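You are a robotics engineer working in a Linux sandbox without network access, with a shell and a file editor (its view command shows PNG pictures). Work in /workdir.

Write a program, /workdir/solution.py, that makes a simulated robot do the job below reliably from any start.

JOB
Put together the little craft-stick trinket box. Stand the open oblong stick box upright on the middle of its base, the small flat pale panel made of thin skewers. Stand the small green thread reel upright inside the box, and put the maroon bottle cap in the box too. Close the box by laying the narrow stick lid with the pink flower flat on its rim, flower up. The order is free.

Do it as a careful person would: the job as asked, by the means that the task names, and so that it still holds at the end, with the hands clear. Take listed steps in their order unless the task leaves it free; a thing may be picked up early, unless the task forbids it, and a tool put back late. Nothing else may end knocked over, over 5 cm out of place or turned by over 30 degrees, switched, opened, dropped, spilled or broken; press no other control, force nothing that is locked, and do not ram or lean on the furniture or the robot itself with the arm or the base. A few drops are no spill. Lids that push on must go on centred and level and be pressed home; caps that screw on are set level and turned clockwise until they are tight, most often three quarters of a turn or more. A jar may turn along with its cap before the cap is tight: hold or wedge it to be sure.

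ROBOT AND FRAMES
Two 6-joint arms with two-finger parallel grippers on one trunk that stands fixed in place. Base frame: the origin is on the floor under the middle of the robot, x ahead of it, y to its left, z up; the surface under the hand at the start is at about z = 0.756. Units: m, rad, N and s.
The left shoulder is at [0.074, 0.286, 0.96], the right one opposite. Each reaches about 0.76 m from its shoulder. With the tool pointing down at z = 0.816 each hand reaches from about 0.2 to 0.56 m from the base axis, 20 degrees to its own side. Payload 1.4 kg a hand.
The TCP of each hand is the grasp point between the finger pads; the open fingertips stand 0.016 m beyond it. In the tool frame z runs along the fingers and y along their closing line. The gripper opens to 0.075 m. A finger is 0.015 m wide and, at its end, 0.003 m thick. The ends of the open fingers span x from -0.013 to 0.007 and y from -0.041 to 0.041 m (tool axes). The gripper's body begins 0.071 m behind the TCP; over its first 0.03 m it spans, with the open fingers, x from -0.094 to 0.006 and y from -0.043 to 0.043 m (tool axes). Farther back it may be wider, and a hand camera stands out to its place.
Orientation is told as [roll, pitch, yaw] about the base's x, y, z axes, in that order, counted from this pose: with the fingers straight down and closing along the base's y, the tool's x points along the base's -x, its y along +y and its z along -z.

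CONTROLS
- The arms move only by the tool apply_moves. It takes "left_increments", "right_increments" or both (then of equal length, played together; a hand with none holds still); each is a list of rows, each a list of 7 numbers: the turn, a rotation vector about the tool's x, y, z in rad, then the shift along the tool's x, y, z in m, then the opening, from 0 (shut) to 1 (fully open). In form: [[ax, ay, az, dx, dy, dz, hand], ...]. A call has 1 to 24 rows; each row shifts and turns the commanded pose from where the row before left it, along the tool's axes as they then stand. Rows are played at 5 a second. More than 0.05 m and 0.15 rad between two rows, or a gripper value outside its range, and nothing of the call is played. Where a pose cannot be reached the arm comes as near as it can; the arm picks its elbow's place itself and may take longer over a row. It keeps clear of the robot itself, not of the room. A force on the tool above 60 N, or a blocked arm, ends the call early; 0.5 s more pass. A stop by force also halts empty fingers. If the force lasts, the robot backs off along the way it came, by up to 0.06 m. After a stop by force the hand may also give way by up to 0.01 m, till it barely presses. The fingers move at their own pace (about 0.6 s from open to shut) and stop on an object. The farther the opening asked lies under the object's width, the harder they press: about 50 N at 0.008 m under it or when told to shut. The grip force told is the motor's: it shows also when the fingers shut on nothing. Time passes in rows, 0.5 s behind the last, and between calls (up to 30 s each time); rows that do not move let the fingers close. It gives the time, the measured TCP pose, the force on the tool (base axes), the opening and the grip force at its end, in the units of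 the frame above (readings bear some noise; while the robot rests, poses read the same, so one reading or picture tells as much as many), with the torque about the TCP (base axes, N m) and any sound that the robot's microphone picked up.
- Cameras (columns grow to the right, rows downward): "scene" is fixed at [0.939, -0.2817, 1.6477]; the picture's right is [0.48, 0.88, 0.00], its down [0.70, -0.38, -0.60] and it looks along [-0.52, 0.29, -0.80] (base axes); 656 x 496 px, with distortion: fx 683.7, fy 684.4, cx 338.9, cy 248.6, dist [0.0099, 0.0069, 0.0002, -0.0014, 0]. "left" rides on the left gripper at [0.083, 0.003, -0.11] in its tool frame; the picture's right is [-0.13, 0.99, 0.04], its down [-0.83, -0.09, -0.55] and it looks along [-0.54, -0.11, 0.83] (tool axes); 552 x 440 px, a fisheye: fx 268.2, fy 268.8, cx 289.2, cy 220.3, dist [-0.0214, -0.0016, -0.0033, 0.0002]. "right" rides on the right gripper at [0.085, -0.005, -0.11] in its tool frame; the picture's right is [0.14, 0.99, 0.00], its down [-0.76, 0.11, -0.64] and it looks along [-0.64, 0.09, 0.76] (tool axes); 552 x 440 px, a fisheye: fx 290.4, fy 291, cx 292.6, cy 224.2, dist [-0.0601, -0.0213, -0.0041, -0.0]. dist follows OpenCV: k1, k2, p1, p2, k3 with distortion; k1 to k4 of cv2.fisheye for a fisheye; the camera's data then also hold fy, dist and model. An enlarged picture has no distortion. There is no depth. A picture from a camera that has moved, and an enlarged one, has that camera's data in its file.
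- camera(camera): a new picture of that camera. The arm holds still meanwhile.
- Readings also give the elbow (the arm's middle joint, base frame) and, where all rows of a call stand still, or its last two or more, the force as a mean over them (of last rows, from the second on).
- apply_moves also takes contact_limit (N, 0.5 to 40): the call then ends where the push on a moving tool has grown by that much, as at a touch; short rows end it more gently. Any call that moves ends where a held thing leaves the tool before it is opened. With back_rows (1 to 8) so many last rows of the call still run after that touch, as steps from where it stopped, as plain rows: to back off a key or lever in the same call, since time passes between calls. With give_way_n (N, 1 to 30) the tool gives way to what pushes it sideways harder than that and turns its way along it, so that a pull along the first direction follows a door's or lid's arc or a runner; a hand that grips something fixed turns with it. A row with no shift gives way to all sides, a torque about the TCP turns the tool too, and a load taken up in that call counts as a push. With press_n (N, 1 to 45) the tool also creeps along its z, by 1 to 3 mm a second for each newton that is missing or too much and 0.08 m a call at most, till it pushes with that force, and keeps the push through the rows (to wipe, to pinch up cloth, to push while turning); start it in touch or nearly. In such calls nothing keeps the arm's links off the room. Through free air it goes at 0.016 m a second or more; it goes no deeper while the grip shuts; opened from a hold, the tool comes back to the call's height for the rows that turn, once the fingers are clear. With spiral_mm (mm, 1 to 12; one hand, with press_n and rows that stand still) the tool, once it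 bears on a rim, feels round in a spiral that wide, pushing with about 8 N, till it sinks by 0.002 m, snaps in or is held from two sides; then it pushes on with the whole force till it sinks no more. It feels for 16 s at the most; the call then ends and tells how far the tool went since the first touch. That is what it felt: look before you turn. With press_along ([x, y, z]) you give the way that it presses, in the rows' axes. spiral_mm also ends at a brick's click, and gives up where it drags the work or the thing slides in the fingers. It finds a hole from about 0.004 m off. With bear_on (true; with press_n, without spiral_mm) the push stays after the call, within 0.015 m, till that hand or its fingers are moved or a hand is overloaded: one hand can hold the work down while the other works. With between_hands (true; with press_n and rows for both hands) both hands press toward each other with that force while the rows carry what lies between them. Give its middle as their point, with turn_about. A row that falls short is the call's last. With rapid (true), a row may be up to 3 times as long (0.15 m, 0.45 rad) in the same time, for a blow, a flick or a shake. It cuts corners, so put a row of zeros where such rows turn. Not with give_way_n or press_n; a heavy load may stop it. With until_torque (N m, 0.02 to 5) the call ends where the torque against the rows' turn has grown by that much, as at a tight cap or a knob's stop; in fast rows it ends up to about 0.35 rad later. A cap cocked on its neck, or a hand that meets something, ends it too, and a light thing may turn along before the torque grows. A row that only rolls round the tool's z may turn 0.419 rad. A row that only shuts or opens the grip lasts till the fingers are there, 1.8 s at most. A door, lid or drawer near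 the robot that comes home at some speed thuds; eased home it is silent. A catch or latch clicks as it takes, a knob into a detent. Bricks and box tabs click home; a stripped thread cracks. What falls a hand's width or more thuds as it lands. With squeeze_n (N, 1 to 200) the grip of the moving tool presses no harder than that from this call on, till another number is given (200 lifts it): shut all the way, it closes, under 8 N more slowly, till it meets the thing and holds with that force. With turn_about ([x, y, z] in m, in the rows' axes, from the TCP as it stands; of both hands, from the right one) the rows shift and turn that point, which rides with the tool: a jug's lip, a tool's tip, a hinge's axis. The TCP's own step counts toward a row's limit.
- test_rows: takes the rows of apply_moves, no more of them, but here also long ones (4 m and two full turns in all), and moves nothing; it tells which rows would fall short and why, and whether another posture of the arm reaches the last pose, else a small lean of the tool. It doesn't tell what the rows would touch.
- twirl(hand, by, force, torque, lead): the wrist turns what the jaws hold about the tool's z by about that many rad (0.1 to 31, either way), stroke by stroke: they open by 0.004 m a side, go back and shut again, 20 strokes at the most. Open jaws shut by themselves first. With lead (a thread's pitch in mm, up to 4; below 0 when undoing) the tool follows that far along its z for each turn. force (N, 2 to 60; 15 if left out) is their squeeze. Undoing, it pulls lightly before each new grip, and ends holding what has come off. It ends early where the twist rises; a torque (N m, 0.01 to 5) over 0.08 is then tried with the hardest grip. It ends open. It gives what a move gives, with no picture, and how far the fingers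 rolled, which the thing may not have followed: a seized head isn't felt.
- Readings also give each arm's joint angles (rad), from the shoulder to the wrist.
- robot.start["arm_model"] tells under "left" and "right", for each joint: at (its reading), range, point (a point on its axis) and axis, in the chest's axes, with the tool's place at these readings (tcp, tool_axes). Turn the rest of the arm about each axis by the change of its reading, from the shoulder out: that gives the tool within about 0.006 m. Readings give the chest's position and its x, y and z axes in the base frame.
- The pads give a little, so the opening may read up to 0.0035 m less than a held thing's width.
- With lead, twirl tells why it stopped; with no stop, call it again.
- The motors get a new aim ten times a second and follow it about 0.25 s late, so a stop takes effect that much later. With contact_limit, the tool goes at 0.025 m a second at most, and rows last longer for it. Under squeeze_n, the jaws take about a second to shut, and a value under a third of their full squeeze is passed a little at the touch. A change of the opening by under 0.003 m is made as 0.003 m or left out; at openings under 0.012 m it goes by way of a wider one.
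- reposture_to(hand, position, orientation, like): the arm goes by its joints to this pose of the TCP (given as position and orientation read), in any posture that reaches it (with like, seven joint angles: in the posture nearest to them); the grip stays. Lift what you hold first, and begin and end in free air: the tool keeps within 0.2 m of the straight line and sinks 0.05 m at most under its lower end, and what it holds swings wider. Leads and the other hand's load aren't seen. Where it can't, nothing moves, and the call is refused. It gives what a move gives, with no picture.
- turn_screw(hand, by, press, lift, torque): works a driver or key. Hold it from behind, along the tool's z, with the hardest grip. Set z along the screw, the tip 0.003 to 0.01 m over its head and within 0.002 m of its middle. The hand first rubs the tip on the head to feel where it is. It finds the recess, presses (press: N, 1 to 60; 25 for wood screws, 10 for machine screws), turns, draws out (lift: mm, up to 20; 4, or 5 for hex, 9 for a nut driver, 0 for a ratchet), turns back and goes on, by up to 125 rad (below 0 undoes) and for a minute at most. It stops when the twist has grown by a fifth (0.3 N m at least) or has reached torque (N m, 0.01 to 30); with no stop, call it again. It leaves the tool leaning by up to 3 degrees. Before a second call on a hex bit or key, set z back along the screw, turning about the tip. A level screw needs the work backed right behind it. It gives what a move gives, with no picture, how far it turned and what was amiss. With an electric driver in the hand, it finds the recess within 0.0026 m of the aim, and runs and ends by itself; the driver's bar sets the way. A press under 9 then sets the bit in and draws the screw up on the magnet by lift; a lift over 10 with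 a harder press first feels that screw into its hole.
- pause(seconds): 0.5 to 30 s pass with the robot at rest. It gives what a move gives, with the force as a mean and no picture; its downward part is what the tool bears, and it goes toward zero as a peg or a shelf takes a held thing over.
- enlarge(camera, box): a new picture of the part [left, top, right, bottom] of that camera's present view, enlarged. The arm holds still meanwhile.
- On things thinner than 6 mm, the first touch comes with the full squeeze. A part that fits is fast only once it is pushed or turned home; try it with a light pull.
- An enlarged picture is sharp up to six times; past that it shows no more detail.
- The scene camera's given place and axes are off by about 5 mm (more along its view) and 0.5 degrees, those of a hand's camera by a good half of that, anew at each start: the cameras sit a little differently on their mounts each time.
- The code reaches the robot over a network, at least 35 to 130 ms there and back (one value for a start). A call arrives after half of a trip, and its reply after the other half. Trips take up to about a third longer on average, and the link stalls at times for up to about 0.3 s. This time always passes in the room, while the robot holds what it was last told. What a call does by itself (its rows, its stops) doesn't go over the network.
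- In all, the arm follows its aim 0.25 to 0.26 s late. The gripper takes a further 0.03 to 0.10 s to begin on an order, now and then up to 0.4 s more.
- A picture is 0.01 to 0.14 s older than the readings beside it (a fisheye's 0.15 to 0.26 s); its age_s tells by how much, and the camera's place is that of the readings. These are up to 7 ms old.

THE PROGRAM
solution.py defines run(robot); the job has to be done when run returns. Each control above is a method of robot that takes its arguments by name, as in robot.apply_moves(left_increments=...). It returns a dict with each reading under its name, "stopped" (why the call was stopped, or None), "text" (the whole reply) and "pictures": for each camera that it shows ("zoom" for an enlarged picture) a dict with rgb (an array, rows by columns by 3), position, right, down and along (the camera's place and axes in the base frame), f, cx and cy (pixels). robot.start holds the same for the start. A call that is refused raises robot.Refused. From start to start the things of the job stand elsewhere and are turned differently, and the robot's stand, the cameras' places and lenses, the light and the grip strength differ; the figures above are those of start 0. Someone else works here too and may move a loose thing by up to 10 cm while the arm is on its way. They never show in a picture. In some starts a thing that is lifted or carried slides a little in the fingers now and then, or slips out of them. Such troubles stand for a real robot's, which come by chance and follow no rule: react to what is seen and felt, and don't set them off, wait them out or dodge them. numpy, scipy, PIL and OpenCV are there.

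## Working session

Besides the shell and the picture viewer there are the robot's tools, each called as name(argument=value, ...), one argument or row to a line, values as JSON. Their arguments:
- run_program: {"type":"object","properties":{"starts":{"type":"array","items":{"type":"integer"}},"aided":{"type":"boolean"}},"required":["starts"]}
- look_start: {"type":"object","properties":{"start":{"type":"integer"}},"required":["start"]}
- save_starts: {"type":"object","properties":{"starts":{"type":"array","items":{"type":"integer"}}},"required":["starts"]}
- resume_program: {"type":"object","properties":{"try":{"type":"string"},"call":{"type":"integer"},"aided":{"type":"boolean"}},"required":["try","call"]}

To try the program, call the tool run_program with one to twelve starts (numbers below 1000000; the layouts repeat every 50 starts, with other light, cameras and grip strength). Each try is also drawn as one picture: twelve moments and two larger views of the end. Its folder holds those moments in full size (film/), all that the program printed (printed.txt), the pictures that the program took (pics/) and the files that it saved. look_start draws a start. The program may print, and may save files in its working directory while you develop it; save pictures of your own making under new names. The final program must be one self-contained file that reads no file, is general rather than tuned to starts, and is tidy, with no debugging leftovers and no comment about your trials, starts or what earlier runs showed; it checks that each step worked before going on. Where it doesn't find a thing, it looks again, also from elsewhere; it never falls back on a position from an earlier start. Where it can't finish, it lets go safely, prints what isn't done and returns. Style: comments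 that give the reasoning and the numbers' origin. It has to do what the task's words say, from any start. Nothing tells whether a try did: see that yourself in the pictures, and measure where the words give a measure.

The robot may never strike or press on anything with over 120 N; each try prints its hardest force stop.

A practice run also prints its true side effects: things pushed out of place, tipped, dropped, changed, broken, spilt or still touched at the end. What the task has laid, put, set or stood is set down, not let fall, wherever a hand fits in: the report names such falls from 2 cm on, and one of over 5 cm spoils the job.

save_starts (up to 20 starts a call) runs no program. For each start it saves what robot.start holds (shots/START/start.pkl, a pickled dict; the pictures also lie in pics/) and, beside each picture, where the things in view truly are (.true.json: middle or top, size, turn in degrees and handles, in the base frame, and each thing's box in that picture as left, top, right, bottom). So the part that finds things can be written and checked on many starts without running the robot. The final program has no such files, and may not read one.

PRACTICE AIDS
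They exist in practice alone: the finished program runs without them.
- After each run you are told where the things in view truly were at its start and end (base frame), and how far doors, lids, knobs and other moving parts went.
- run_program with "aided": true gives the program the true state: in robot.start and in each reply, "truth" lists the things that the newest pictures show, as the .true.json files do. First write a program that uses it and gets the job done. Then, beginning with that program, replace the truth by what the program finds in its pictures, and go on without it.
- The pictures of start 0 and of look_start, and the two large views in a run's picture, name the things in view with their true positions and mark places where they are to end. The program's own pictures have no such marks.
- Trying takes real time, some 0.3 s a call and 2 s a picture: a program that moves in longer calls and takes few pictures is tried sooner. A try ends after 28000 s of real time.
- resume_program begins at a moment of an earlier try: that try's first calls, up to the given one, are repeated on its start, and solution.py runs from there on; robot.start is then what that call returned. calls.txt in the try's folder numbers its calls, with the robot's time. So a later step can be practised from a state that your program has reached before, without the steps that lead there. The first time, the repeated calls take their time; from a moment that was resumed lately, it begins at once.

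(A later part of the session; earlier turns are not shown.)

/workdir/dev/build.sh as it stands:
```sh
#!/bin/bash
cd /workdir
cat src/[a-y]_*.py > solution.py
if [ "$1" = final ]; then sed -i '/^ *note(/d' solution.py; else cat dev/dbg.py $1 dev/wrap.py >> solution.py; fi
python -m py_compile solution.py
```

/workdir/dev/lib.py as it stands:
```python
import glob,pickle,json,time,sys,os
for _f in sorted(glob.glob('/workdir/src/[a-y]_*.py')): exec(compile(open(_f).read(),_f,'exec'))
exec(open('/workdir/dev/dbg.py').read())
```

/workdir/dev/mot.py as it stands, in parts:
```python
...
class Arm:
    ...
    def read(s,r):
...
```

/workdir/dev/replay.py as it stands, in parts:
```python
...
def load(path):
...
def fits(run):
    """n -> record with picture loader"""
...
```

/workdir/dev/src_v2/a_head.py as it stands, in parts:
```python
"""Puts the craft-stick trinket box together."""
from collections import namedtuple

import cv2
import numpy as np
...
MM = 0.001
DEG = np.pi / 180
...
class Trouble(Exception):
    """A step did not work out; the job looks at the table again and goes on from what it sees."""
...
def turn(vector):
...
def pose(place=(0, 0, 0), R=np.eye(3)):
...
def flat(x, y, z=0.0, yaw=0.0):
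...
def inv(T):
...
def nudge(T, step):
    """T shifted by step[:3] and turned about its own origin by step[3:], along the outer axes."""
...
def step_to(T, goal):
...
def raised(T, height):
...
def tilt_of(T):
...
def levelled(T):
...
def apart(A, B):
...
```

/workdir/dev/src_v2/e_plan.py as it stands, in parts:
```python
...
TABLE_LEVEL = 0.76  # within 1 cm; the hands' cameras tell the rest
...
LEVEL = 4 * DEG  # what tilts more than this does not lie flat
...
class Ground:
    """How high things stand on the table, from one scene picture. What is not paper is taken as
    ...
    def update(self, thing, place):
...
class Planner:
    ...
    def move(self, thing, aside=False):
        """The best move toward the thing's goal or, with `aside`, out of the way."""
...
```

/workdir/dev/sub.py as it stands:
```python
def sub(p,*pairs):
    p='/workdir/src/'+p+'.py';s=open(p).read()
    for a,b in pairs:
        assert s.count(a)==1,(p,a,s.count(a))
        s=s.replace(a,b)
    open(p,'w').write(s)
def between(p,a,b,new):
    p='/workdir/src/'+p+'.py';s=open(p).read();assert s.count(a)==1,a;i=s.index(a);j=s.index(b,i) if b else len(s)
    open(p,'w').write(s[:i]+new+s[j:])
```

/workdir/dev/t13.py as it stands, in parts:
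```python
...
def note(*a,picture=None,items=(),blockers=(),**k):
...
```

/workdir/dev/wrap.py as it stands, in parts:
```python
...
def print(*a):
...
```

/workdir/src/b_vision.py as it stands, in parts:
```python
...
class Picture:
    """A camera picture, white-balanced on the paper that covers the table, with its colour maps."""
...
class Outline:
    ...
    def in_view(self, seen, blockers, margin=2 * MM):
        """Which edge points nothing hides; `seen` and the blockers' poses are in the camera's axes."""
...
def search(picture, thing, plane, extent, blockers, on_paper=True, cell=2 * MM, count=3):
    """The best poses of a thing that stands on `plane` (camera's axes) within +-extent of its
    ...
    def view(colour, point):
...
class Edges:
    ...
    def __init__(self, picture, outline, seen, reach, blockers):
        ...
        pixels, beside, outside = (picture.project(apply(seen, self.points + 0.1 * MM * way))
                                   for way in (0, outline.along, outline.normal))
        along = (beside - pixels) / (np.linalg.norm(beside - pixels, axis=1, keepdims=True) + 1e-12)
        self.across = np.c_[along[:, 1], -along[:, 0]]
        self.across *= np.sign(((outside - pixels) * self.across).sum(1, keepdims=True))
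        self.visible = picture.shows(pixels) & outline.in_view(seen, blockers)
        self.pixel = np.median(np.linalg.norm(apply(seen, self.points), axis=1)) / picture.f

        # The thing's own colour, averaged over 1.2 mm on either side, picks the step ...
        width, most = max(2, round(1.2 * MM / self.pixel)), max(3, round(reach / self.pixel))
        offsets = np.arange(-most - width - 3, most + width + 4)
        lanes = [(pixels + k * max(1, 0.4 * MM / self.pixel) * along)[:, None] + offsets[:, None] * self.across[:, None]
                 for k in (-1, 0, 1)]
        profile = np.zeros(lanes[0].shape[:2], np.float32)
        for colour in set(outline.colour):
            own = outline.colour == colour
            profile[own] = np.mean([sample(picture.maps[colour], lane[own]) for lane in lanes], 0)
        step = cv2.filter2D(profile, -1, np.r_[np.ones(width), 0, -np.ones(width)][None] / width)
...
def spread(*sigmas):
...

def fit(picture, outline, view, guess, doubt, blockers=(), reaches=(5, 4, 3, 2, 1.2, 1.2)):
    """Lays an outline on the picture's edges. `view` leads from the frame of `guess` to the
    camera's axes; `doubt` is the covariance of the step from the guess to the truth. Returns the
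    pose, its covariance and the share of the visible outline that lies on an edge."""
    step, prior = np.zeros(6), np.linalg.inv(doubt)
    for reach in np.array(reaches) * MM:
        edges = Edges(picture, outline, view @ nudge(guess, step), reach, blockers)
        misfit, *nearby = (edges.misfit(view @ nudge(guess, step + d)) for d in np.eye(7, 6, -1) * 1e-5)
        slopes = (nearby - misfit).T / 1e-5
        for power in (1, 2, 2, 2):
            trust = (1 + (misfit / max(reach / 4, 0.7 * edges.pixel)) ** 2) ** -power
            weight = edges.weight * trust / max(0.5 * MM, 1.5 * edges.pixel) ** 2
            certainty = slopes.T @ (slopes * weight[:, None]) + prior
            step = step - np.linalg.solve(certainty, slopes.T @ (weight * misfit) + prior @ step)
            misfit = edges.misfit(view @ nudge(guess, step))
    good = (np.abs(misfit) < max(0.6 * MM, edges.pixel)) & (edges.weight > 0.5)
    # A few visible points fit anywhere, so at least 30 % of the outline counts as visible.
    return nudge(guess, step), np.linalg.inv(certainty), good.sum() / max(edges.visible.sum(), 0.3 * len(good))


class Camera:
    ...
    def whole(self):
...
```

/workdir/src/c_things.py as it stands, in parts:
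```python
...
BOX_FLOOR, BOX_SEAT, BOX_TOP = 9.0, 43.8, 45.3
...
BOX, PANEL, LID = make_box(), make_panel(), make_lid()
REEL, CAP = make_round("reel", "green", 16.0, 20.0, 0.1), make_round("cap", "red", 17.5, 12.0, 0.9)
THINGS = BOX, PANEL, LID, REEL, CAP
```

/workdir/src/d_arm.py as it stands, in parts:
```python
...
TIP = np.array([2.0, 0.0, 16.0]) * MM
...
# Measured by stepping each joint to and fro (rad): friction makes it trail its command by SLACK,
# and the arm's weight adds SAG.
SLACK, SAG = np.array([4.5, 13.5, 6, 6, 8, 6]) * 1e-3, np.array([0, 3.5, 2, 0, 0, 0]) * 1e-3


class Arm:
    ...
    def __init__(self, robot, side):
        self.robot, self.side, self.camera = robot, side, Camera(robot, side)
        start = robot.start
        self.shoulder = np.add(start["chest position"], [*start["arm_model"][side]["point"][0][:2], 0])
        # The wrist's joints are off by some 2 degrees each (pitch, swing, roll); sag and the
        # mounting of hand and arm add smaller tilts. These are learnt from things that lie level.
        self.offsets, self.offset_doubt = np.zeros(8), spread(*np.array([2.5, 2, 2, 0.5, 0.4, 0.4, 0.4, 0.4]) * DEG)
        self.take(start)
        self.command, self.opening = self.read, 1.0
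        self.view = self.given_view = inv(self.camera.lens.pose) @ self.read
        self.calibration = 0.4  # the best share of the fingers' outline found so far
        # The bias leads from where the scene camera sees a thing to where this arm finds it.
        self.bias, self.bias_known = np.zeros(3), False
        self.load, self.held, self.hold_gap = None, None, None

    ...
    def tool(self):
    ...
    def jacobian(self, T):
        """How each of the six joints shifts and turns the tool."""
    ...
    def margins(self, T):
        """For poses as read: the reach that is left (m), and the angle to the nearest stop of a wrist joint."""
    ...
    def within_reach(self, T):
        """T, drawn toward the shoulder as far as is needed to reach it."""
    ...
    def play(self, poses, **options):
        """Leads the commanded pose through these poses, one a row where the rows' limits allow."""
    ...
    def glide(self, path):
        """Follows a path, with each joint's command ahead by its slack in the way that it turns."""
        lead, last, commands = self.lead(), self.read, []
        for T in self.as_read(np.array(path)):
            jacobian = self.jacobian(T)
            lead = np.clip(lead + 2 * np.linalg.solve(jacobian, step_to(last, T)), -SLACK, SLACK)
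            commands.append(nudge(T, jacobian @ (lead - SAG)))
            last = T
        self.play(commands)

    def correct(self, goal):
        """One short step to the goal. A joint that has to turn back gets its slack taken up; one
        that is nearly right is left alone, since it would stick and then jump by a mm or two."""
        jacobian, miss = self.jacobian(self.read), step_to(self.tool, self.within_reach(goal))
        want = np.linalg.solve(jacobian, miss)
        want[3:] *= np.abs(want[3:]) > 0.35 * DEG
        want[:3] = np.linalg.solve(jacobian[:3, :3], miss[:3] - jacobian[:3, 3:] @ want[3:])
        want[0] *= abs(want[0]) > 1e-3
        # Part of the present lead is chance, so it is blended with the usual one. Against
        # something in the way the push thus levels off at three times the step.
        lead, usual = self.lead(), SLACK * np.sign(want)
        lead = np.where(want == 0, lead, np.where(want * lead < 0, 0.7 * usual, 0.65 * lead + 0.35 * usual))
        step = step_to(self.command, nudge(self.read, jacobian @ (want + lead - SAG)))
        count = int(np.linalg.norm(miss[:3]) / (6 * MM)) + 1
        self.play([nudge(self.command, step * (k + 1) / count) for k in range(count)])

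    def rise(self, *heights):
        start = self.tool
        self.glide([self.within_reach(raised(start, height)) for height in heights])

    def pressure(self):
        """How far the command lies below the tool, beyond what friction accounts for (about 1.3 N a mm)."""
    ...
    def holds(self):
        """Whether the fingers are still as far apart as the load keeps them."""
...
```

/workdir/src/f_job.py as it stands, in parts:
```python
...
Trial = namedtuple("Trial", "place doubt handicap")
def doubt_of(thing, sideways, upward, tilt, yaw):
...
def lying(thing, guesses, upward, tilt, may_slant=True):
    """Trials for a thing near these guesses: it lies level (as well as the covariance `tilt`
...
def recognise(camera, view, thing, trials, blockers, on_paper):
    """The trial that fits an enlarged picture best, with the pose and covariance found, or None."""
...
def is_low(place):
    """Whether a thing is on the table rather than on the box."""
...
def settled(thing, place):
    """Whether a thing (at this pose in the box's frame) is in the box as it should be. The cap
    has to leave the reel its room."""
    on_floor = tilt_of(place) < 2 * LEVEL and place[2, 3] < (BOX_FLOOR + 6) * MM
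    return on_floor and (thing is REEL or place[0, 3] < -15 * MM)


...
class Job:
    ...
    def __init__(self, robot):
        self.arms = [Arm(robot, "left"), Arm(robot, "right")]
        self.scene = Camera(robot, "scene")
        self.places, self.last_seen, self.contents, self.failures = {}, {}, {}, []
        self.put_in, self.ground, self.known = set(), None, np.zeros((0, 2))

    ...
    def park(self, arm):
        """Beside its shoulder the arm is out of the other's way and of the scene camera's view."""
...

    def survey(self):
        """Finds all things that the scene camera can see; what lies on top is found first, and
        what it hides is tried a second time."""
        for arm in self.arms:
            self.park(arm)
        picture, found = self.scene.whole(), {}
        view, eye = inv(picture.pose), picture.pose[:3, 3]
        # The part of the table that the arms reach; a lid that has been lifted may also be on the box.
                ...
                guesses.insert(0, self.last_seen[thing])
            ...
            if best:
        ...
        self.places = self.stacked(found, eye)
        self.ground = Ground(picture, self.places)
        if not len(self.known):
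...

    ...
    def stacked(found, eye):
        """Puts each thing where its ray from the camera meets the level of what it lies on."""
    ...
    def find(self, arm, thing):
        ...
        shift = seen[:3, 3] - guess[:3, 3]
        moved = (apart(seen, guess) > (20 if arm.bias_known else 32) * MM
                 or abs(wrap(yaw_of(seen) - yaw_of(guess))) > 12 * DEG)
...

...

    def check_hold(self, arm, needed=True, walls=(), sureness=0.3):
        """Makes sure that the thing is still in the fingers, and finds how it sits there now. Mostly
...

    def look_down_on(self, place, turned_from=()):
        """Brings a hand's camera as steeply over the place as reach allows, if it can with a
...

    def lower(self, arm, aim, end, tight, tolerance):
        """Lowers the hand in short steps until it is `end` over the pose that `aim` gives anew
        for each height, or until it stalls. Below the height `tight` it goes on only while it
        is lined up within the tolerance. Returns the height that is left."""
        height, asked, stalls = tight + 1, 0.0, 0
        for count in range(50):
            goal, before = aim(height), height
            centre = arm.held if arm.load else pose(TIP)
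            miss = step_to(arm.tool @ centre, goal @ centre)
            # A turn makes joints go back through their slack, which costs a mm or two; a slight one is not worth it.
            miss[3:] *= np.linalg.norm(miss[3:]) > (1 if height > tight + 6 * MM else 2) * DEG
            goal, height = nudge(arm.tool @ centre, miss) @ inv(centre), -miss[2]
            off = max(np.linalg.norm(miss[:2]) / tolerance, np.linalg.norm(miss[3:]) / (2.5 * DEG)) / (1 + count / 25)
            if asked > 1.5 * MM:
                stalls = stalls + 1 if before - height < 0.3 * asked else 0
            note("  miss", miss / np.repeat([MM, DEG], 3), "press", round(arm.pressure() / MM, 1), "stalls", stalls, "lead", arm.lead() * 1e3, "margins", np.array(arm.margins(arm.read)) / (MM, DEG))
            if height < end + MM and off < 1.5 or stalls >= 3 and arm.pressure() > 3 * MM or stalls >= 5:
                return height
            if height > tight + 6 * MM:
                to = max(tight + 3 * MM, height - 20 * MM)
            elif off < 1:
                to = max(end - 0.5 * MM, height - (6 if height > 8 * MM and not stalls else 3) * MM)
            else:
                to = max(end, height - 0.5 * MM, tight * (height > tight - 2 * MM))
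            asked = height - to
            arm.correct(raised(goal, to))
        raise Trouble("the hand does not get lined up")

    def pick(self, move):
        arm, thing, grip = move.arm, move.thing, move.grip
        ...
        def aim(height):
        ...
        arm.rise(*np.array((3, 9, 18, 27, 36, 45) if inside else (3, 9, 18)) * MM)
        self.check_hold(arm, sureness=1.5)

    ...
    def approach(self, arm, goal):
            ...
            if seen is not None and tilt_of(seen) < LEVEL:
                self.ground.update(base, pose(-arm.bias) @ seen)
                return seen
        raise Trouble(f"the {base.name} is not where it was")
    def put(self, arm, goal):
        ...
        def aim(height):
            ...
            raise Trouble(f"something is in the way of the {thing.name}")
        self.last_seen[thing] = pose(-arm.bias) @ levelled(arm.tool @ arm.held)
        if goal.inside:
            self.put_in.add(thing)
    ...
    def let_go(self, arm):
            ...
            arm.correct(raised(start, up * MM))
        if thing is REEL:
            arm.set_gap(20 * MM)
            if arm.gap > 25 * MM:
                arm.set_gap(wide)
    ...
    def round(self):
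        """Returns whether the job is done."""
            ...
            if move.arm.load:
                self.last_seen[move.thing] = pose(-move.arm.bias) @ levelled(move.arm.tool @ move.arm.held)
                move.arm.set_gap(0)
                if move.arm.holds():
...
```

View /workdir/dev/a.png

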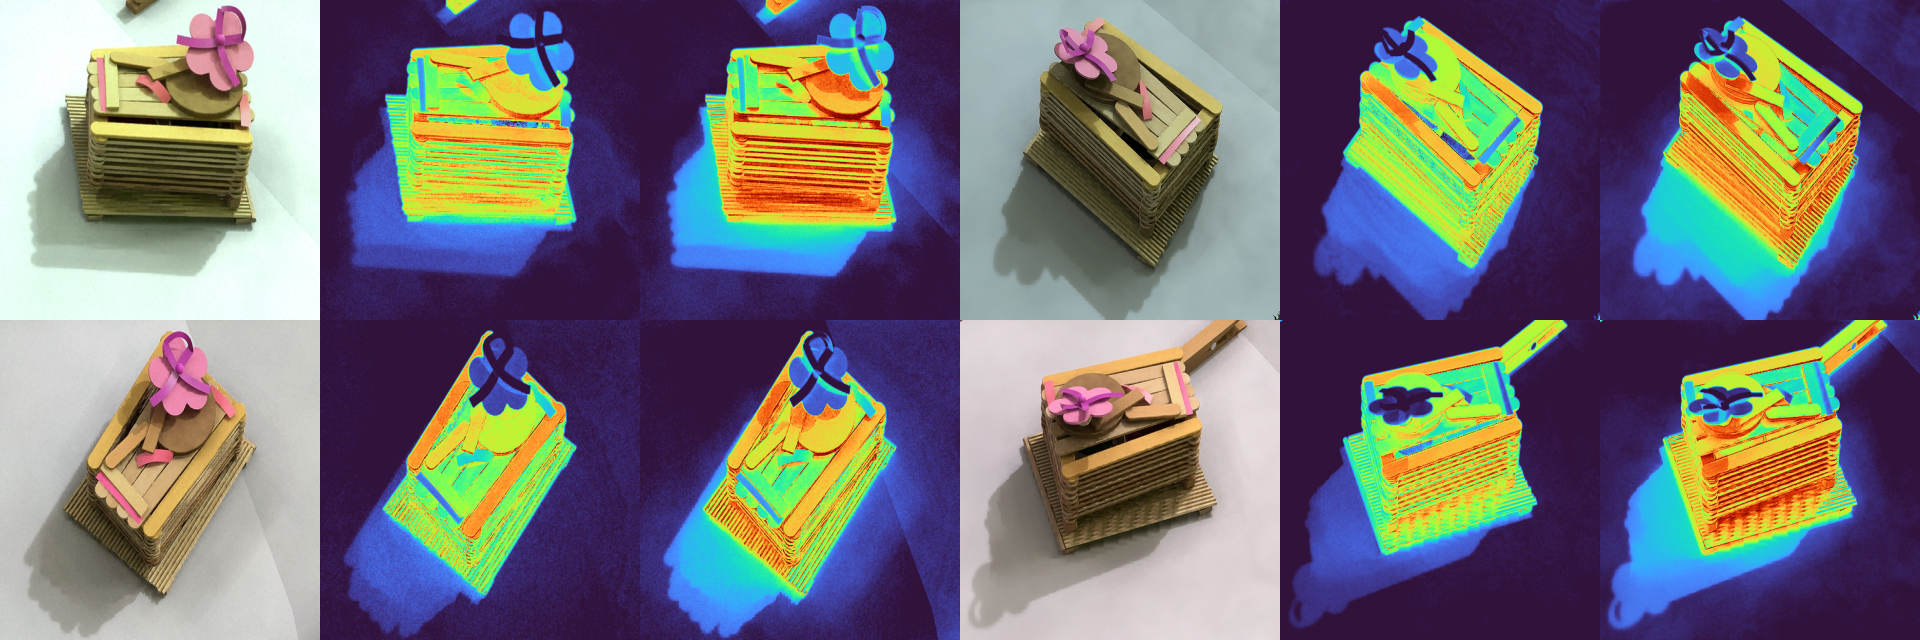

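```bash
cd /workdir && cat > dev/t15.py <<'E'
exec(open('/workdir/dev/replay.py').read())
rng=np.random.default_rng(0);res={}
for run in ('019_start12','020_start7','020_start8','020_start0','020_start3'):
    try: F=fits(run)
    except Exception as e: print(run,e);continue
    best={}
    for n,r in F.items():
        if r['trial'][0]=='panel' and r['args'][3]>0.6 and r['args'][2]==0 and (run,n) not in (('020_start7',354),): 
            if r['path'] not in best or r['args'][3]>best[r['path']]['args'][3]: best[r['path']]=r
    for r in best.values():
        kind='hand' if r['data']['cam']!='scene' else 'covered' if PANEL.outline.in_view(r['trial'][1]@r['trial'][4],r['blockers']).mean()<0.7 else 'free'
        if kind!='covered' and rng.random()>0.35: continue
        pic=Picture(load(r['path']));w=pic.maps['wood'].copy();d=pic.maps['dark'];_,view,guess,doubt,place=r['trial']
        doubt=doubt.copy();doubt[0,0]=doubt[1,1]=(12*MM)**2;doubt[5,5]=(6*DEG)**2
        G=[nudge(place,np.r_[rng.normal(size=2)*2.5*MM,0,0,0,rng.normal()*2*DEG]) for _ in range(6)]
        for name,m in (('raw',w),('c.35',w.clip(None,.35)),('c.42',w.clip(None,.42)),('tanh',.4*np.tanh(w/.4)),('d.2',(w+.2*d).clip(None,.55)),('d.4',(w+.4*d).clip(None,.75))):
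            pic.maps['wood']=m.astype(np.float32)
            o=[fit(pic,PANEL.outline,view,g,doubt,r['blockers']) for g in G]
            c=np.array([(view@p)[:3,3] for p,_,_ in o]);c0=(view@place)[:3,3];e=(c[:,:2]/c[:,2:]*c0[2]-c0[:2])/MM
            res.setdefault((kind,name),[]).append((np.linalg.norm(np.median(e,0)),np.linalg.norm(e-np.median(e,0),axis=1).max(),np.mean([s for *_,s in o])))
for k,v in sorted(res.items()): v=np.array(v);print(k,len(v),'bias %.2f scatter mean %.2f max %.1f n>1.5: %d share %.2f min %.2f'%(v[:,0].mean(),v[:,1].mean(),v[:,1].max(),(v[:,1]>1.5).sum(),v[:,2].mean(),v[:,2].min()))
E
python dev/t15.py
```

```text
019_start12 [Errno 2] No such file or directory: '/workdir/runs/019_start12/fits.pkl'
('covered', 'c.35') 18 bias 1.14 scatter mean 1.55 max 8.0 n>1.5: 5 share 0.76 min 0.56
('covered', 'c.42') 18 bias 0.42 scatter mean 1.30 max 7.0 n>1.5: 5 share 0.79 min 0.63
('covered', 'd.2') 18 bias 1.18 scatter mean 2.54 max 8.8 n>1.5: 10 share 0.74 min 0.53
('covered', 'd.4') 18 bias 1.33 scatter mean 1.83 max 6.1 n>1.5: 9 share 0.74 min 0.57
('covered', 'raw') 18 bias 0.24 scatter mean 1.17 max 7.0 n>1.5: 3 share 0.81 min 0.64
('covered', 'tanh') 18 bias 1.04 scatter mean 1.42 max 6.9 n>1.5: 5 share 0.68 min 0.48
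('free', 'c.35') 4 bias 0.03 scatter mean 0.02 max 0.1 n>1.5: 0 share 0.89 min 0.85
('free', 'c.42') 4 bias 0.02 scatter mean 0.01 max 0.0 n>1.5: 0 share 0.90 min 0.89
('free', 'd.2') 4 bias 0.33 scatter mean 0.72 max 1.4 n>1.5: 0 share 0.88 min 0.86
('free', 'd.4') 4 bias 1.18 scatter mean 3.55 max 6.8 n>1.5: 3 share 0.81 min 0.74
('free', 'raw') 4 bias 0.02 scatter mean 0.02 max 0.1 n>1.5: 0 share 0.91 min 0.89
('free', 'tanh') 4 bias 0.03 scatter mean 0.01 max 0.0 n>1.5: 0 share 0.81 min 0.73
('hand', 'c.35') 15 bias 0.23 scatter mean 1.22 max 6.0 n>1.5: 4 share 0.86 min 0.68
('hand', 'c.42') 15 bias 0.18 scatter mean 1.54 max 6.0 n>1.5: 6 share 0.85 min 0.72
('hand', 'd.2') 15 bias 0.50 scatter mean 2.47 max 6.8 n>1.5: 9 share 0.79 min 0.64
('hand', 'd.4') 15 bias 0.77 scatter mean 2.89 max 6.1 n>1.5: 11 share 0.76 min 0.50
('hand', 'raw') 15 bias 0.20 scatter mean 1.74 max 6.0 n>1.5: 6 share 0.85 min 0.72
('hand', 'tanh') 15 bias 0.21 scatter mean 1.61 max 6.2 n>1.5: 6 share 0.84 min 0.69
```

```bash
cd /workdir && python - <<'E'
exec(open('/workdir/dev/sub.py').read())
sub('b_vision',("max(2, round(1.2 * MM / self.pixel)), max(3,","max(2, round(max(1.2 * MM, WK * reach) / self.pixel)), max(3,"))
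E
cat > dev/t15.py <<'E'
exec(open('/workdir/dev/replay.py').read())
rng=np.random.default_rng(0);res={}
for run in sys.argv[1:]:
    F=fits(run);best={}
    for n,r in F.items():
        if r['args'][3]>0.6 and r['args'][2]==0 and (run,n) not in (('020_start7',354),) and np.linalg.norm(r['trial'][2][:3,3])>.3: 
            if r['path'] not in best or r['args'][3]>best[r['path']]['args'][3]: best[r['path']]=r
    for r in best.values():
        th={t.name:t for t in THINGS}[r['trial'][0]]
        kind=th.name+(' hand' if r['data']['cam']!='scene' else ' scene')
        if rng.random()>{PANEL:.8,BOX:.2}.get(th,.4): continue
        pic=Picture(load(r['path']));_,view,guess,doubt,place=r['trial']
        doubt=doubt.copy();doubt[0,0]=doubt[1,1]=(12*MM)**2
        G=[nudge(place,np.r_[rng.normal(size=2)*2.5*MM,0,0,0,rng.normal()*1.5*DEG]) for _ in range(5)]
        for name,WK,reaches in (('raw',0,(5,4,3,2,1.2,1.2)),('w.6',.6,(5,4,3,2,1.2,1.2)),('w.5 r7',.5,(7,5,3,2,1.2,1.2)),('w.8',.8,(5,4,3,2,1.2,1.2))):
            o=[fit(pic,th.outline,view,g,doubt,r['blockers'],reaches) for g in G]
            c=np.array([(view@p)[:3,3] for p,_,_ in o]);c0=(view@place)[:3,3];e=(c[:,:2]/c[:,2:]*c0[2]-c0[:2])/MM
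            res.setdefault((kind,name),[]).append((np.linalg.norm(np.median(e,0)),np.linalg.norm(e-np.median(e,0),axis=1).max(),np.mean([s for *_,s in o])))
for k,v in sorted(res.items()): v=np.array(v);print(k,len(v),'bias %.2f scatter mean %.2f max %.1f n>1.5: %d share %.2f min %.2f'%(v[:,0].mean(),v[:,1].mean(),v[:,1].max(),(v[:,1]>1.5).sum(),v[:,2].mean(),v[:,2].min()))
E
python dev/t15.py 020_start7 020_start8 020_start0 020_start3
```

```text
('box hand', 'raw') 73 bias 0.09 scatter mean 0.16 max 3.8 n>1.5: 1 share 0.87 min 0.65
('box hand', 'w.5 r7') 73 bias 0.10 scatter mean 0.10 max 1.4 n>1.5: 0 share 0.87 min 0.65
('box hand', 'w.6') 73 bias 0.10 scatter mean 0.10 max 1.4 n>1.5: 0 share 0.87 min 0.65
('box hand', 'w.8') 73 bias 0.10 scatter mean 0.13 max 1.8 n>1.5: 1 share 0.87 min 0.65
('box scene', 'raw') 6 bias 0.05 scatter mean 0.01 max 0.0 n>1.5: 0 share 0.87 min 0.63
('box scene', 'w.5 r7') 6 bias 0.05 scatter mean 0.01 max 0.0 n>1.5: 0 share 0.87 min 0.63
('box scene', 'w.6') 6 bias 0.05 scatter mean 0.01 max 0.0 n>1.5: 0 share 0.87 min 0.63
('box scene', 'w.8') 6 bias 0.05 scatter mean 0.01 max 0.0 n>1.5: 0 share 0.87 min 0.64
('cap hand', 'raw') 17 bias 0.04 scatter mean 0.42 max 7.0 n>1.5: 1 share 0.94 min 0.65
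('cap hand', 'w.5 r7') 17 bias 0.04 scatter mean 0.42 max 7.0 n>1.5: 1 share 0.94 min 0.66
('cap hand', 'w.6') 17 bias 0.04 scatter mean 0.42 max 7.0 n>1.5: 1 share 0.94 min 0.58
('cap hand', 'w.8') 17 bias 0.15 scatter mean 0.31 max 5.2 n>1.5: 1 share 0.93 min 0.55
('cap scene', 'raw') 5 bias 0.02 scatter mean 0.03 max 0.1 n>1.5: 0 share 0.85 min 0.79
('cap scene', 'w.5 r7') 5 bias 0.02 scatter mean 0.28 max 1.3 n>1.5: 0 share 0.84 min 0.79
('cap scene', 'w.6') 5 bias 0.25 scatter mean 0.07 max 0.1 n>1.5: 0 share 0.80 min 0.67
('cap scene', 'w.8') 5 bias 0.27 scatter mean 0.08 max 0.1 n>1.5: 0 share 0.80 min 0.67
('lid hand', 'raw') 33 bias 0.02 scatter mean 1.16 max 7.8 n>1.5: 7 share 0.78 min 0.60
('lid hand', 'w.5 r7') 33 bias 0.02 scatter mean 0.52 max 5.8 n>1.5: 3 share 0.79 min 0.56
('lid hand', 'w.6') 33 bias 0.02 scatter mean 0.78 max 7.8 n>1.5: 5 share 0.78 min 0.61
('lid hand', 'w.8') 33 bias 0.02 scatter mean 0.77 max 7.8 n>1.5: 5 share 0.78 min 0.61
('lid scene', 'raw') 13 bias 0.08 scatter mean 0.49 max 6.3 n>1.5: 1 share 0.77 min 0.68
('lid scene', 'w.5 r7') 13 bias 0.08 scatter mean 0.01 max 0.0 n>1.5: 0 share 0.77 min 0.68
('lid scene', 'w.6') 13 bias 0.08 scatter mean 0.01 max 0.0 n>1.5: 0 share 0.77 min 0.68
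('lid scene', 'w.8') 13 bias 0.09 scatter mean 0.10 max 1.2 n>1.5: 0 share 0.77 min 0.59
('panel hand', 'raw') 26 bias 0.34 scatter mean 1.53 max 5.2 n>1.5: 13 share 0.84 min 0.57
('panel hand', 'w.5 r7') 26 bias 0.39 scatter mean 0.60 max 4.0 n>1.5: 4 share 0.87 min 0.66
('panel hand', 'w.6') 26 bias 0.41 scatter mean 0.91 max 4.0 n>1.5: 6 share 0.86 min 0.63
('panel hand', 'w.8') 26 bias 0.68 scatter mean 1.04 max 4.0 n>1.5: 7 share 0.84 min 0.64
('panel scene', 'raw') 25 bias 0.12 scatter mean 0.52 max 5.3 n>1.5: 3 share 0.85 min 0.65
('panel scene', 'w.5 r7') 25 bias 0.28 scatter mean 0.34 max 4.1 n>1.5: 2 share 0.85 min 0.63
('panel scene', 'w.6') 25 bias 0.12 scatter mean 0.27 max 4.1 n>1.5: 2 share 0.85 min 0.61
('panel scene', 'w.8') 25 bias 0.69 scatter mean 0.74 max 4.2 n>1.5: 4 share 0.77 min 0.58
('reel hand', 'raw') 17 bias 0.01 scatter mean 0.49 max 8.2 n>1.5: 1 share 0.98 min 0.76
('reel hand', 'w.5 r7') 17 bias 0.01 scatter mean 0.00 max 0.0 n>1.5: 0 share 0.99 min 0.92
('reel hand', 'w.6') 17 bias 0.01 scatter mean 0.00 max 0.0 n>1.5: 0 share 0.99 min 0.92
('reel hand', 'w.8') 17 bias 0.01 scatter mean 0.00 max 0.0 n>1.5: 0 share 0.99 min 0.92
('reel scene', 'raw') 5 bias 0.01 scatter mean 0.00 max 0.0 n>1.5: 0 share 1.00 min 1.00
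('reel scene', 'w.5 r7') 5 bias 0.01 scatter mean 0.00 max 0.0 n>1.5: 0 share 1.00 min 1.00
('reel scene', 'w.6') 5 bias 0.01 scatter mean 0.00 max 0.0 n>1.5: 0 share 1.00 min 1.00
('reel scene', 'w.8') 5 bias 0.01 scatter mean 0.00 max 0.0 n>1.5: 0 share 1.00 min 1.00
```

```bash
cd /workdir && cp -r src dev/src_v3 && python - <<'E'
exec(open('/workdir/dev/sub.py').read())
sub('a_head',("from collections import namedtuple\n","from collections import namedtuple\nfrom itertools import product\n"))
sub('b_vision',("max(1.2 * MM, WK * reach)","max(1.2 * MM, reach / 2)"),
("averaged over 1.2 mm on either side, picks the step ...","averaged over half the reach on either side (which evens out\n        # the stripes of skewers and sticks), picks the step ..."),
("reaches=(5, 4, 3, 2, 1.2, 1.2)):","reaches=(7, 5, 3, 2, 1.2, 1.2)):"),
("    for reach in np.array(reaches) * MM:\n","    for reach in np.minimum(np.array(reaches) * MM, MM + 2 * np.sqrt(doubt[0, 0])):\n"))

sub('d_arm',("""SLACK, SAG = np.array([4.5, 13.5, 6, 6, 8, 6]) * 1e-3, np.array([0, 3.5, 2, 0, 0, 0]) * 1e-3
""","""SLACK, SAG = np.array([4.5, 13.5, 6, 6, 8, 6]) * 1e-3, np.array([0, 3.5, 2, 0, 0, 0]) * 1e-3
SCATTER = np.array([0.7, 2, 3, 2.5, 1.5, 1.5]) * 1e-3
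"""),("# and the arm's weight adds SAG.","# the arm's weight adds SAG, and each step comes out longer or shorter by about SCATTER."),
("        self.command, self.opening = self.read, 1.0\n","        self.command, self.opening, self.ways = self.read, 1.0, np.zeros(6)\n"),
("""        self.play(commands)
""","""        self.play(commands)
        self.ways = np.sign(self.lead())
"""))
between('d_arm','    def correct(self, goal):','    def rise(','''    def centre(self):
        """What has to be in the right place (tool axes): the load, or else the fingertips."""
        return self.held if self.load else pose(TIP)

    def correct(self, goal):
        """One short step toward the goal. Every joint that moves adds its scatter, and one that
        turns back (against its last way) far more, so the step uses only the joints that pay."""
        centre, effect = self.centre(), self.jacobian(self.read)
        effect[:3] += np.cross(effect[3:].T, self.tool[:3, :3] @ centre[:3, 3]).T
        # Height matters half as much as the place, and a degree as much as 0.6 mm.
        weights = np.array([1, 1, 0.5, 0.035, 0.035, 0.035])
        miss, effect = weights * step_to(self.tool @ centre, self.within_reach(goal) @ centre), weights[:, None] * effect

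        def error(want):
            scatter = np.where(want * self.ways < 0, SLACK / 2, SCATTER * (want != 0))
            return np.sum((effect @ want - miss) ** 2) + np.sum((effect * scatter) ** 2)

        want = min((np.linalg.lstsq(effect * used, miss, rcond=None)[0] * used for used in product((0, 1), repeat=6)), key=error)
        # Part of the present lead is chance, so it is blended with the usual one. Against
        # something in the way the push thus levels off at four times the step.
        lead, usual = self.lead(), SLACK * np.sign(want)
        more = np.where(want * self.ways < 0, 0.8 * usual - lead, 0.25 * (usual - lead) * (want != 0))
        self.ways = np.where(want == 0, self.ways, np.sign(want))
        step = self.jacobian(self.command) @ (want + more)
        count = int(np.linalg.norm(miss[:3] / weights[:3]) / (8 * MM)) + 1
        self.play([nudge(self.command, step * (k + 1) / count) for k in range(count)])

''')

between('f_job','    def survey(self):','        self.ground = Ground(picture','''    def trials_from_afar(self, picture, thing, plane, extent, blockers):
        """Most things are just where the fixed camera last saw them; else they are searched for."""
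        view = inv(picture.pose)
        if thing in self.surveyed and is_low(self.surveyed[thing]) == is_low(plane):
            yield Trial(self.surveyed[thing], doubt_of(thing, MM / 2, MM / 2, spread(1e-4, 1e-4), DEG / 2), -0.1)
        guesses = [plane @ spot for _, spot in search(picture, thing, view @ plane, extent, blockers, is_low(plane))]
        if thing in self.last_seen and thing.spin and is_low(self.last_seen[thing]) == is_low(plane):
            guesses.insert(0, self.last_seen[thing])
        guesses = [guess for guess in guesses if thing.outline.in_view(view @ guess, blockers).mean() > 0.2]
        yield from lying(thing, guesses, 10 * MM, spread(DEG / 2, DEG / 2), thing in (BOX, LID))

    def survey(self):
        """Finds all things that the scene camera can see; what lies on top is found first, and
        what it hides is tried a second time."""
        for arm in self.arms:
            self.park(arm)
        picture, found = self.scene.whole(), {}
        view, eye = inv(picture.pose), picture.pose[:3, 3]
        # The part of the table that the arms reach; a lid that has been lifted may also be on the box.
        searches = [(thing, flat(0.49, 0, TABLE_LEVEL), (0.25, 0.52)) for thing in (LID, BOX, PANEL, REEL, CAP, LID, BOX)]
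        if LID in self.last_seen and not is_low(self.last_seen[LID]):
            searches.insert(0, (LID, raised(levelled(self.last_seen[BOX]), BOX_SEAT * MM), (0.11, 0.11)))
        for thing, plane, extent in searches:
            if thing in found:
                continue
            # From afar a thing's distance is unsure, so what may hide it is drawn 2 % nearer.
            blockers = [(view @ pose(0.02 * (eye - place[:3, 3])) @ place, faces)
                        for other, place in found.items() if other is not PANEL for faces in other.solids]
            trials = self.trials_from_afar(picture, thing, plane, extent, blockers)
            best = recognise(self.scene, view, thing, trials, blockers, is_low(plane))
            if best:
                found[thing] = best.place if best.handicap else levelled(best.place)
        self.surveyed, self.places = found, self.stacked(found, eye)
''')
sub('f_job',("self.places, self.last_seen, self.contents, self.failures = {}, {}, {}, []","self.places, self.surveyed, self.last_seen, self.contents, self.failures = {}, {}, {}, {}, []"))
between('f_job','    def check_hold(','    def look_down_on(','''    def check_hold(self, arm, needed=True, walls=(), first=False):
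        """Makes sure that the thing is still in the fingers, and finds how it sits there. Mostly
        that is as the first look showed, and is then kept, since edges behind it would draw it
        off bit by bit. But it may have slid along the pads or swung about the line between them."""
        thing = arm.load
        self.last_seen[thing] = pose(-arm.bias) @ levelled(arm.tool @ arm.held)
        if not arm.holds():
            raise Trouble(f"the {thing.name} slipped out")
        slides = [pose((x * MM, 0, z * MM)) for x, z in ((0, 8), (-8, 4), (8, 4), (0, 16))]
        swings = [pose(TIP / 2, turn((0, angle * DEG, 0))) @ pose(-TIP / 2) for angle in (-12, 12, -25, 25)]
        loose = spread(4 * MM, 1.5 * MM, 4 * MM, 2 * DEG, 5 * DEG, 2 * DEG)
        trials = [Trial(arm.held, spread(*(1.5 if first else 0.3) * np.repeat([MM, DEG], 3)), 0)]
        trials += [Trial(change @ arm.held, loose, 0.1) for change in [pose()] + (slides + swings) * needed]
        blockers = arm.blockers(with_load=False) + [(arm.view @ inv(arm.tool) @ place, faces) for place, faces in walls]
        on_paper = apart(self.last_seen[thing], self.last_seen[BOX]) > 2 * BOX.radius or is_low(self.last_seen[thing])
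        best = recognise(arm.camera, arm.view, thing, trials, blockers, on_paper)
        if not best and needed:
            raise Trouble(f"the {thing.name} has shifted in the fingers")
        if best and (first or best.handicap):
            arm.held = best.place
        note("hold", thing.name, round(arm.gap / MM, 1), best and best.handicap, truth=(arm, thing, arm.tool @ arm.held))

''')
between('f_job','    def lower(self','    def pick(','''    def lower(self, arm, aim, end, tight, tolerance):
        """Lowers the hand in short steps until it is `end` over the pose that `aim` gives anew
        for each height, or until it stalls. Below the height `tight` it goes on only while it
        is lined up within the tolerance. Returns the height that is left."""
        height, asked, stalls, entered = tight + 1, 0.0, 0, False
        for count in range(50):
            goal, before = aim(height), height
            miss = step_to(arm.tool @ arm.centre(), goal @ arm.centre())
            height = -miss[2]
            off = max(np.linalg.norm(miss[:2]) / tolerance, np.linalg.norm(miss[3:]) / (3 * DEG)) / (1 + count / 25)
            if asked > 1.5 * MM:
                stalls = stalls + 1 if before - height < 0.3 * asked else 0
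            note("  miss", miss / np.repeat([MM, DEG], 3), "press", round(arm.pressure() / MM, 1), "stalls", stalls, "lead", arm.lead() * 1e3, "margins", np.array(arm.margins(arm.read)) / (MM, DEG))
            if height < end + MM and off < 1.5 or stalls >= 3 and arm.pressure() > 3 * MM or stalls >= 5:
                return height
            if height > tight + 8 * MM:
                to = max(tight + 5 * MM, height - 20 * MM)
            elif off < 1:
                to, entered = max(end - MM, height - (6 if height > 8 * MM and not stalls else 3.5) * MM), True
            else:
                # Going up turns the shoulder back, which spoils the aim: it is done seldom and then amply.
                to = max(end, height - 0.5 * MM) if entered or height > tight - 2 * MM else tight + 12 * MM
            asked = height - to
            arm.correct(raised(goal, to))
        raise Trouble("the hand does not get lined up")

''')
sub('f_job',("self.check_hold(arm, sureness=1.5)","self.check_hold(arm, first=True)"),
("""                self.ground.update(base, pose(-arm.bias) @ seen)
""","""                self.last_seen[base] = pose(-arm.bias) @ seen
                self.ground.update(base, self.last_seen[base])
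"""),
("""        self.last_seen[thing] = pose(-arm.bias) @ levelled(arm.tool @ arm.held)
        if goal.inside:""","""        if goal.inside:"""),
("""                self.last_seen[move.thing] = pose(-move.arm.bias) @ levelled(move.arm.tool @ move.arm.held)
""",""),
("""    on_floor = tilt_of(place) < 2 * LEVEL and place[2, 3] < (BOX_FLOOR + 6) * MM
    return on_floor and (thing is REEL or place[0, 3] < -15 * MM)""","""    if thing is REEL:
        return tilt_of(place) < 2 * LEVEL and place[2, 3] < (BOX_FLOOR + 6) * MM
    return place[0, 3] < -14 * MM and place[2, 3] < (BOX_FLOOR + 12) * MM"""),
("(20 if arm.bias_known else 32)","(24 if arm.bias_known else 34)"))
E
dev/build.sh; rm -rf runs/00* runs/01[0-8]*; df -h . | tail -1
```

```text
/dev/vda        252G  2.7G   79G   4% /
```

run_program(
  starts=[0,3,8,1,2,4],
  aided=true,
)

```text
start 0: the program ran to its end; ended at 375 s after 361 calls; force stops 0; side effects: reel green tipped; picture: runs/022_start0/film.png
truly, at the start (base frame, m): stick box middle [0.518, -0.142, 0.779], turned -9.0 degrees; middle of the skewer panel, across the skewers top [0.555, -0.019, 0.763], turned -154.0 degrees; green thread reel middle [0.405, 0.151, 0.766], turned 107.0 degrees; stick box top [0.518, -0.145, 0.765], turned -5.0 degrees; maroon bottle cap middle [0.538, 0.262, 0.762], turned -120.0 degrees; flower lid middle [0.381, -0.241, 0.769], turned 95.0 degrees; peg lever middle [0.443, 0.069, 0.767], turned to -0.0 degrees (shut 0.0, open 16.0); clamping peg middle [0.444, 0.075, 0.76], turned -96.0 degrees; skewer panel middle [0.555, -0.019, 0.76], turned -154.0 degrees
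truly, at the end (base frame, m): stick box middle [0.433, -0.063, 0.779], turned 106.0 degrees; middle of the skewer panel, across the skewers top [0.555, -0.019, 0.763], turned -154.0 degrees; green thread reel middle [0.426, -0.047, 0.781], turned -59.0 degrees; stick box top [0.435, -0.062, 0.765], turned 110.0 degrees; maroon bottle cap middle [0.445, -0.08, 0.771], turned -123.0 degrees; flower lid middle [0.381, -0.241, 0.769], turned 95.0 degrees
truly, parts that move: peg lever turns from 0 (shut) to 16 (open) degrees: -0 at the start, -0 to -0 on the way, -0 at the end; bead box lid turns from 0 (shut) to 150 (open) degrees: -0 at the start, -0 to -0 on the way, -0 at the end
Giving up, since the reel is not to be found.
Not done: the box does not stand on the middle of its base.
Not done: the reel is not in its place in the box.
Not done: the lid does not lie flat on the box.

start 3: the program ran to its end; ended at 267 s after 272 calls; force stops 0; side effects: maroon cap on the floor; picture: runs/022_start3/film.png
truly, at the start (base frame, m): stick box middle [0.598, -0.145, 0.787], turned -128.0 degrees; middle of the skewer panel, across the skewers top [0.489, -0.009, 0.772], turned -13.0 degrees; green thread reel middle [0.493, 0.164, 0.775], turned 42.0 degrees; stick box top [0.596, -0.144, 0.774], turned -124.0 degrees; maroon bottle cap middle [0.399, 0.294, 0.771], turned -178.0 degrees; flower lid middle [0.482, -0.222, 0.778], turned 77.0 degrees; peg lever middle [0.447, 0.095, 0.775], turned to -0.0 degrees (shut 0.0, open 16.0); clamping peg middle [0.447, 0.102, 0.768], turned -84.0 degrees; skewer panel middle [0.489, -0.009, 0.768], turned -13.0 degrees
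truly, at the end (base frame, m): stick box middle [0.489, -0.011, 0.794], turned -112.0 degrees; middle of the skewer panel, across the skewers top [0.489, -0.009, 0.772], turned -13.0 degrees; green thread reel middle [0.493, 0.164, 0.775], turned 42.0 degrees; stick box top [0.487, -0.01, 0.781], turned -107.0 degrees; maroon bottle cap middle [0.303, -0.196, 0.011], turned -20.0 degrees; flower lid middle [0.482, -0.222, 0.778], turned 77.0 degrees; cotton rag middle [0.408, 0.749, 0.765], its own corners [[0.238, 0.851, 0.766], [0.3, 0.598, 0.767], [0.559, 0.654, 0.765], [0.498, 0.906, 0.767]], 100% lying open
truly, parts that move: peg lever turns from 0 (shut) to 16 (open) degrees: -0 at the start, -0 to -0 on the way, -0 at the end
Giving up, since the cap is not to be found.
Not done: the cap is not in its place in the box.
Not done: the reel is not in its place in the box.
Not done: the lid does not lie flat on the box.

start 8: the program ran to its end; ended at 289 s after 423 calls; force stops 0; side effects: none; picture: runs/022_start8/film.png
truly, at the start (base frame, m): stick box middle [0.492, -0.031, 0.78], turned 8.0 degrees; middle of the skewer panel, across the skewers top [0.5, 0.082, 0.765], turned -81.0 degrees; green thread reel middle [0.515, 0.272, 0.768], turned 75.0 degrees; stick box top [0.493, -0.033, 0.767], turned 12.0 degrees; maroon bottle cap middle [0.475, 0.33, 0.764], turned 24.0 degrees; flower lid middle [0.344, -0.008, 0.771], turned -76.0 degrees; peg lever middle [0.347, 0.242, 0.768], turned to -0.0 degrees (shut 0.0, open 16.0); clamping peg middle [0.346, 0.249, 0.761], turned -84.0 degrees; skewer panel middle [0.5, 0.082, 0.761], turned -81.0 degrees; pen stand with a star middle [0.642, 0.213, 0.799],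 turned -136.0 degrees
truly, at the end (base frame, m): stick box middle [0.498, 0.089, 0.787], turned 2.0 degrees; middle of the skewer panel, across the skewers top [0.5, 0.082, 0.765], turned -81.0 degrees; green thread reel middle [0.517, 0.088, 0.784], turned 78.0 degrees; stick box top [0.498, 0.086, 0.774], turned 7.0 degrees; maroon bottle cap middle [0.477, 0.083, 0.78], turned -66.0 degrees; flower lid middle [0.496, 0.088, 0.823], turned -170.0 degrees; cotton rag middle [0.359, 0.792, 0.758], its own corners [[0.188, 0.893, 0.759], [0.251, 0.64, 0.76], [0.51, 0.698, 0.758], [0.448, 0.95, 0.76]], 100% lying open; peg lever middle [0.347, 0.242, 0.768], turned to -0.0 degrees (shut 0.0, open 16.0); clamping peg middle [0.346, 0.249, 0.761], turned -84.0 degrees
truly, parts that move: peg lever turns from 0 (shut) to 16 (open) degrees: -0 at the start, -0 to -0 on the way, -0 at the end
The trinket box is put together.

start 1: the program ran to its end; ended at 515 s after 592 calls; force stops 0; side effects: none; picture: runs/022_start1/film.png
truly, at the start (base frame, m): stick box middle [0.593, -0.148, 0.784], turned 143.0 degrees; middle of the skewer panel, across the skewers top [0.534, 0.031, 0.768], turned 166.0 degrees; green thread reel middle [0.55, 0.158, 0.771], turned -18.0 degrees; stick box top [0.594, -0.146, 0.77], turned 147.0 degrees; maroon bottle cap middle [0.454, 0.258, 0.767], turned -11.0 degrees; flower lid middle [0.433, -0.229, 0.774], turned 100.0 degrees; peg lever middle [0.434, 0.081, 0.772], turned to -0.0 degrees (shut 0.0, open 16.0); clamping peg middle [0.433, 0.087, 0.764], turned -85.0 degrees; skewer panel middle [0.534, 0.031, 0.764], turned 166.0 degrees
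truly, at the end (base frame, m): stick box middle [0.535, 0.039, 0.791], turned 70.0 degrees; middle of the skewer panel, across the skewers top [0.536, 0.035, 0.768], turned 167.0 degrees; green thread reel middle [0.549, 0.048, 0.787], turned -118.0 degrees; stick box top [0.537, 0.038, 0.777], turned 74.0 degrees; maroon bottle cap middle [0.534, 0.017, 0.783], turned -63.0 degrees; flower lid middle [0.433, -0.229, 0.774], turned 100.0 degrees; cotton rag middle [0.449, 0.771, 0.762], its own corners [[0.281, 0.877, 0.762], [0.337, 0.622, 0.763], [0.597, 0.673, 0.762], [0.542, 0.926, 0.763]], 100% lying open
truly, parts that move: peg lever turns from 0 (shut) to 16 (open) degrees: -0 at the start, -0 to -0 on the way, -0 at the end; bead box lid turns from 0 (shut) to 150 (open) degrees: -0 at the start, -0 to -0 on the way, -0 at the end
Giving up, since the cap is not to be found.
Not done: the cap is not in its place in the box.
Not done: the lid does not lie flat on the box.

start 2: the program ran to its end; ended at 487 s after 557 calls; force stops 0; side effects: none; picture: runs/022_start2/film.png
truly, at the start (base frame, m): stick box middle [0.508, -0.21, 0.79], turned -155.0 degrees; middle of the skewer panel, across the skewers top [0.521, -0.023, 0.775], turned -154.0 degrees; green thread reel middle [0.582, 0.158, 0.778], turned 87.0 degrees; stick box top [0.506, -0.208, 0.777], turned -151.0 degrees; maroon bottle cap middle [0.354, 0.205, 0.774], turned -97.0 degrees; flower lid middle [0.38, -0.126, 0.781], turned 126.0 degrees; peg lever middle [0.436, 0.154, 0.779], turned to -0.0 degrees (shut 0.0, open 16.0); clamping peg middle [0.436, 0.161, 0.771], turned -90.0 degrees; skewer panel middle [0.521, -0.023, 0.771], turned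 -154.0 degrees
truly, at the end (base frame, m): stick box middle [0.523, -0.021, 0.797], turned -70.0 degrees; green thread reel middle [0.53, -0.043, 0.794], turned -143.0 degrees; maroon bottle cap middle [0.51, -0.005, 0.79], turned 107.0 degrees; flower lid middle [0.38, -0.126, 0.781], turned 126.0 degrees; cotton rag middle [0.508, 0.664, 0.769], its own corners [[0.349, 0.783, 0.769], [0.384, 0.525, 0.77], [0.648, 0.554, 0.768], [0.614, 0.811, 0.77]], 100% lying open
truly, parts that move: peg lever turns from 0 (shut) to 16 (open) degrees: -0 at the start, -0 to -0 on the way, -0 at the end
Giving up, since the cap is not to be found.
Not done: the cap is not in its place in the box.
Not done: the reel is not in its place in the box.
Not done: the lid does not lie flat on the box.

start 4: the program ran to its end; ended at 423 s after 525 calls; force stops 0; side effects: none; picture: runs/022_start4/film.png
truly, at the start (base frame, m): stick box middle [0.487, -0.128, 0.791], turned -106.0 degrees; middle of the skewer panel, across the skewers top [0.52, 0.02, 0.775], turned -62.0 degrees; green thread reel middle [0.498, 0.162, 0.778], turned 26.0 degrees; stick box top [0.484, -0.128, 0.777], turned -102.0 degrees; maroon bottle cap middle [0.456, 0.346, 0.774], turned 108.0 degrees; flower lid middle [0.339, -0.171, 0.781], turned -13.0 degrees; peg lever middle [0.366, 0.105, 0.779], turned to -0.0 degrees (shut 0.0, open 16.0); clamping peg middle [0.366, 0.111, 0.772], turned -85.0 degrees; skewer panel middle [0.52, 0.02, 0.772], turned -62.0 degrees
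truly, at the end (base frame, m): stick box middle [0.521, 0.017, 0.798], turned -158.0 degrees; middle of the skewer panel, across the skewers top [0.52, 0.02, 0.775], turned -62.0 degrees; green thread reel middle [0.5, 0.01, 0.794], turned 44.0 degrees; stick box top [0.52, 0.02, 0.784], turned -153.0 degrees; maroon bottle cap middle [0.539, 0.027, 0.79], turned 80.0 degrees; flower lid middle [0.523, 0.017, 0.833], turned 31.0 degrees; cotton rag middle [0.388, 0.708, 0.769], its own corners [[0.22, 0.813, 0.77], [0.276, 0.559, 0.77], [0.537, 0.609, 0.769], [0.482, 0.863, 0.77]], 100% lying open
truly, parts that move: peg lever turns from 0 (shut) to 16 (open) degrees: -0 at the start, -0 to -0 on the way, -0 at the end
The trinket box is put together.
```

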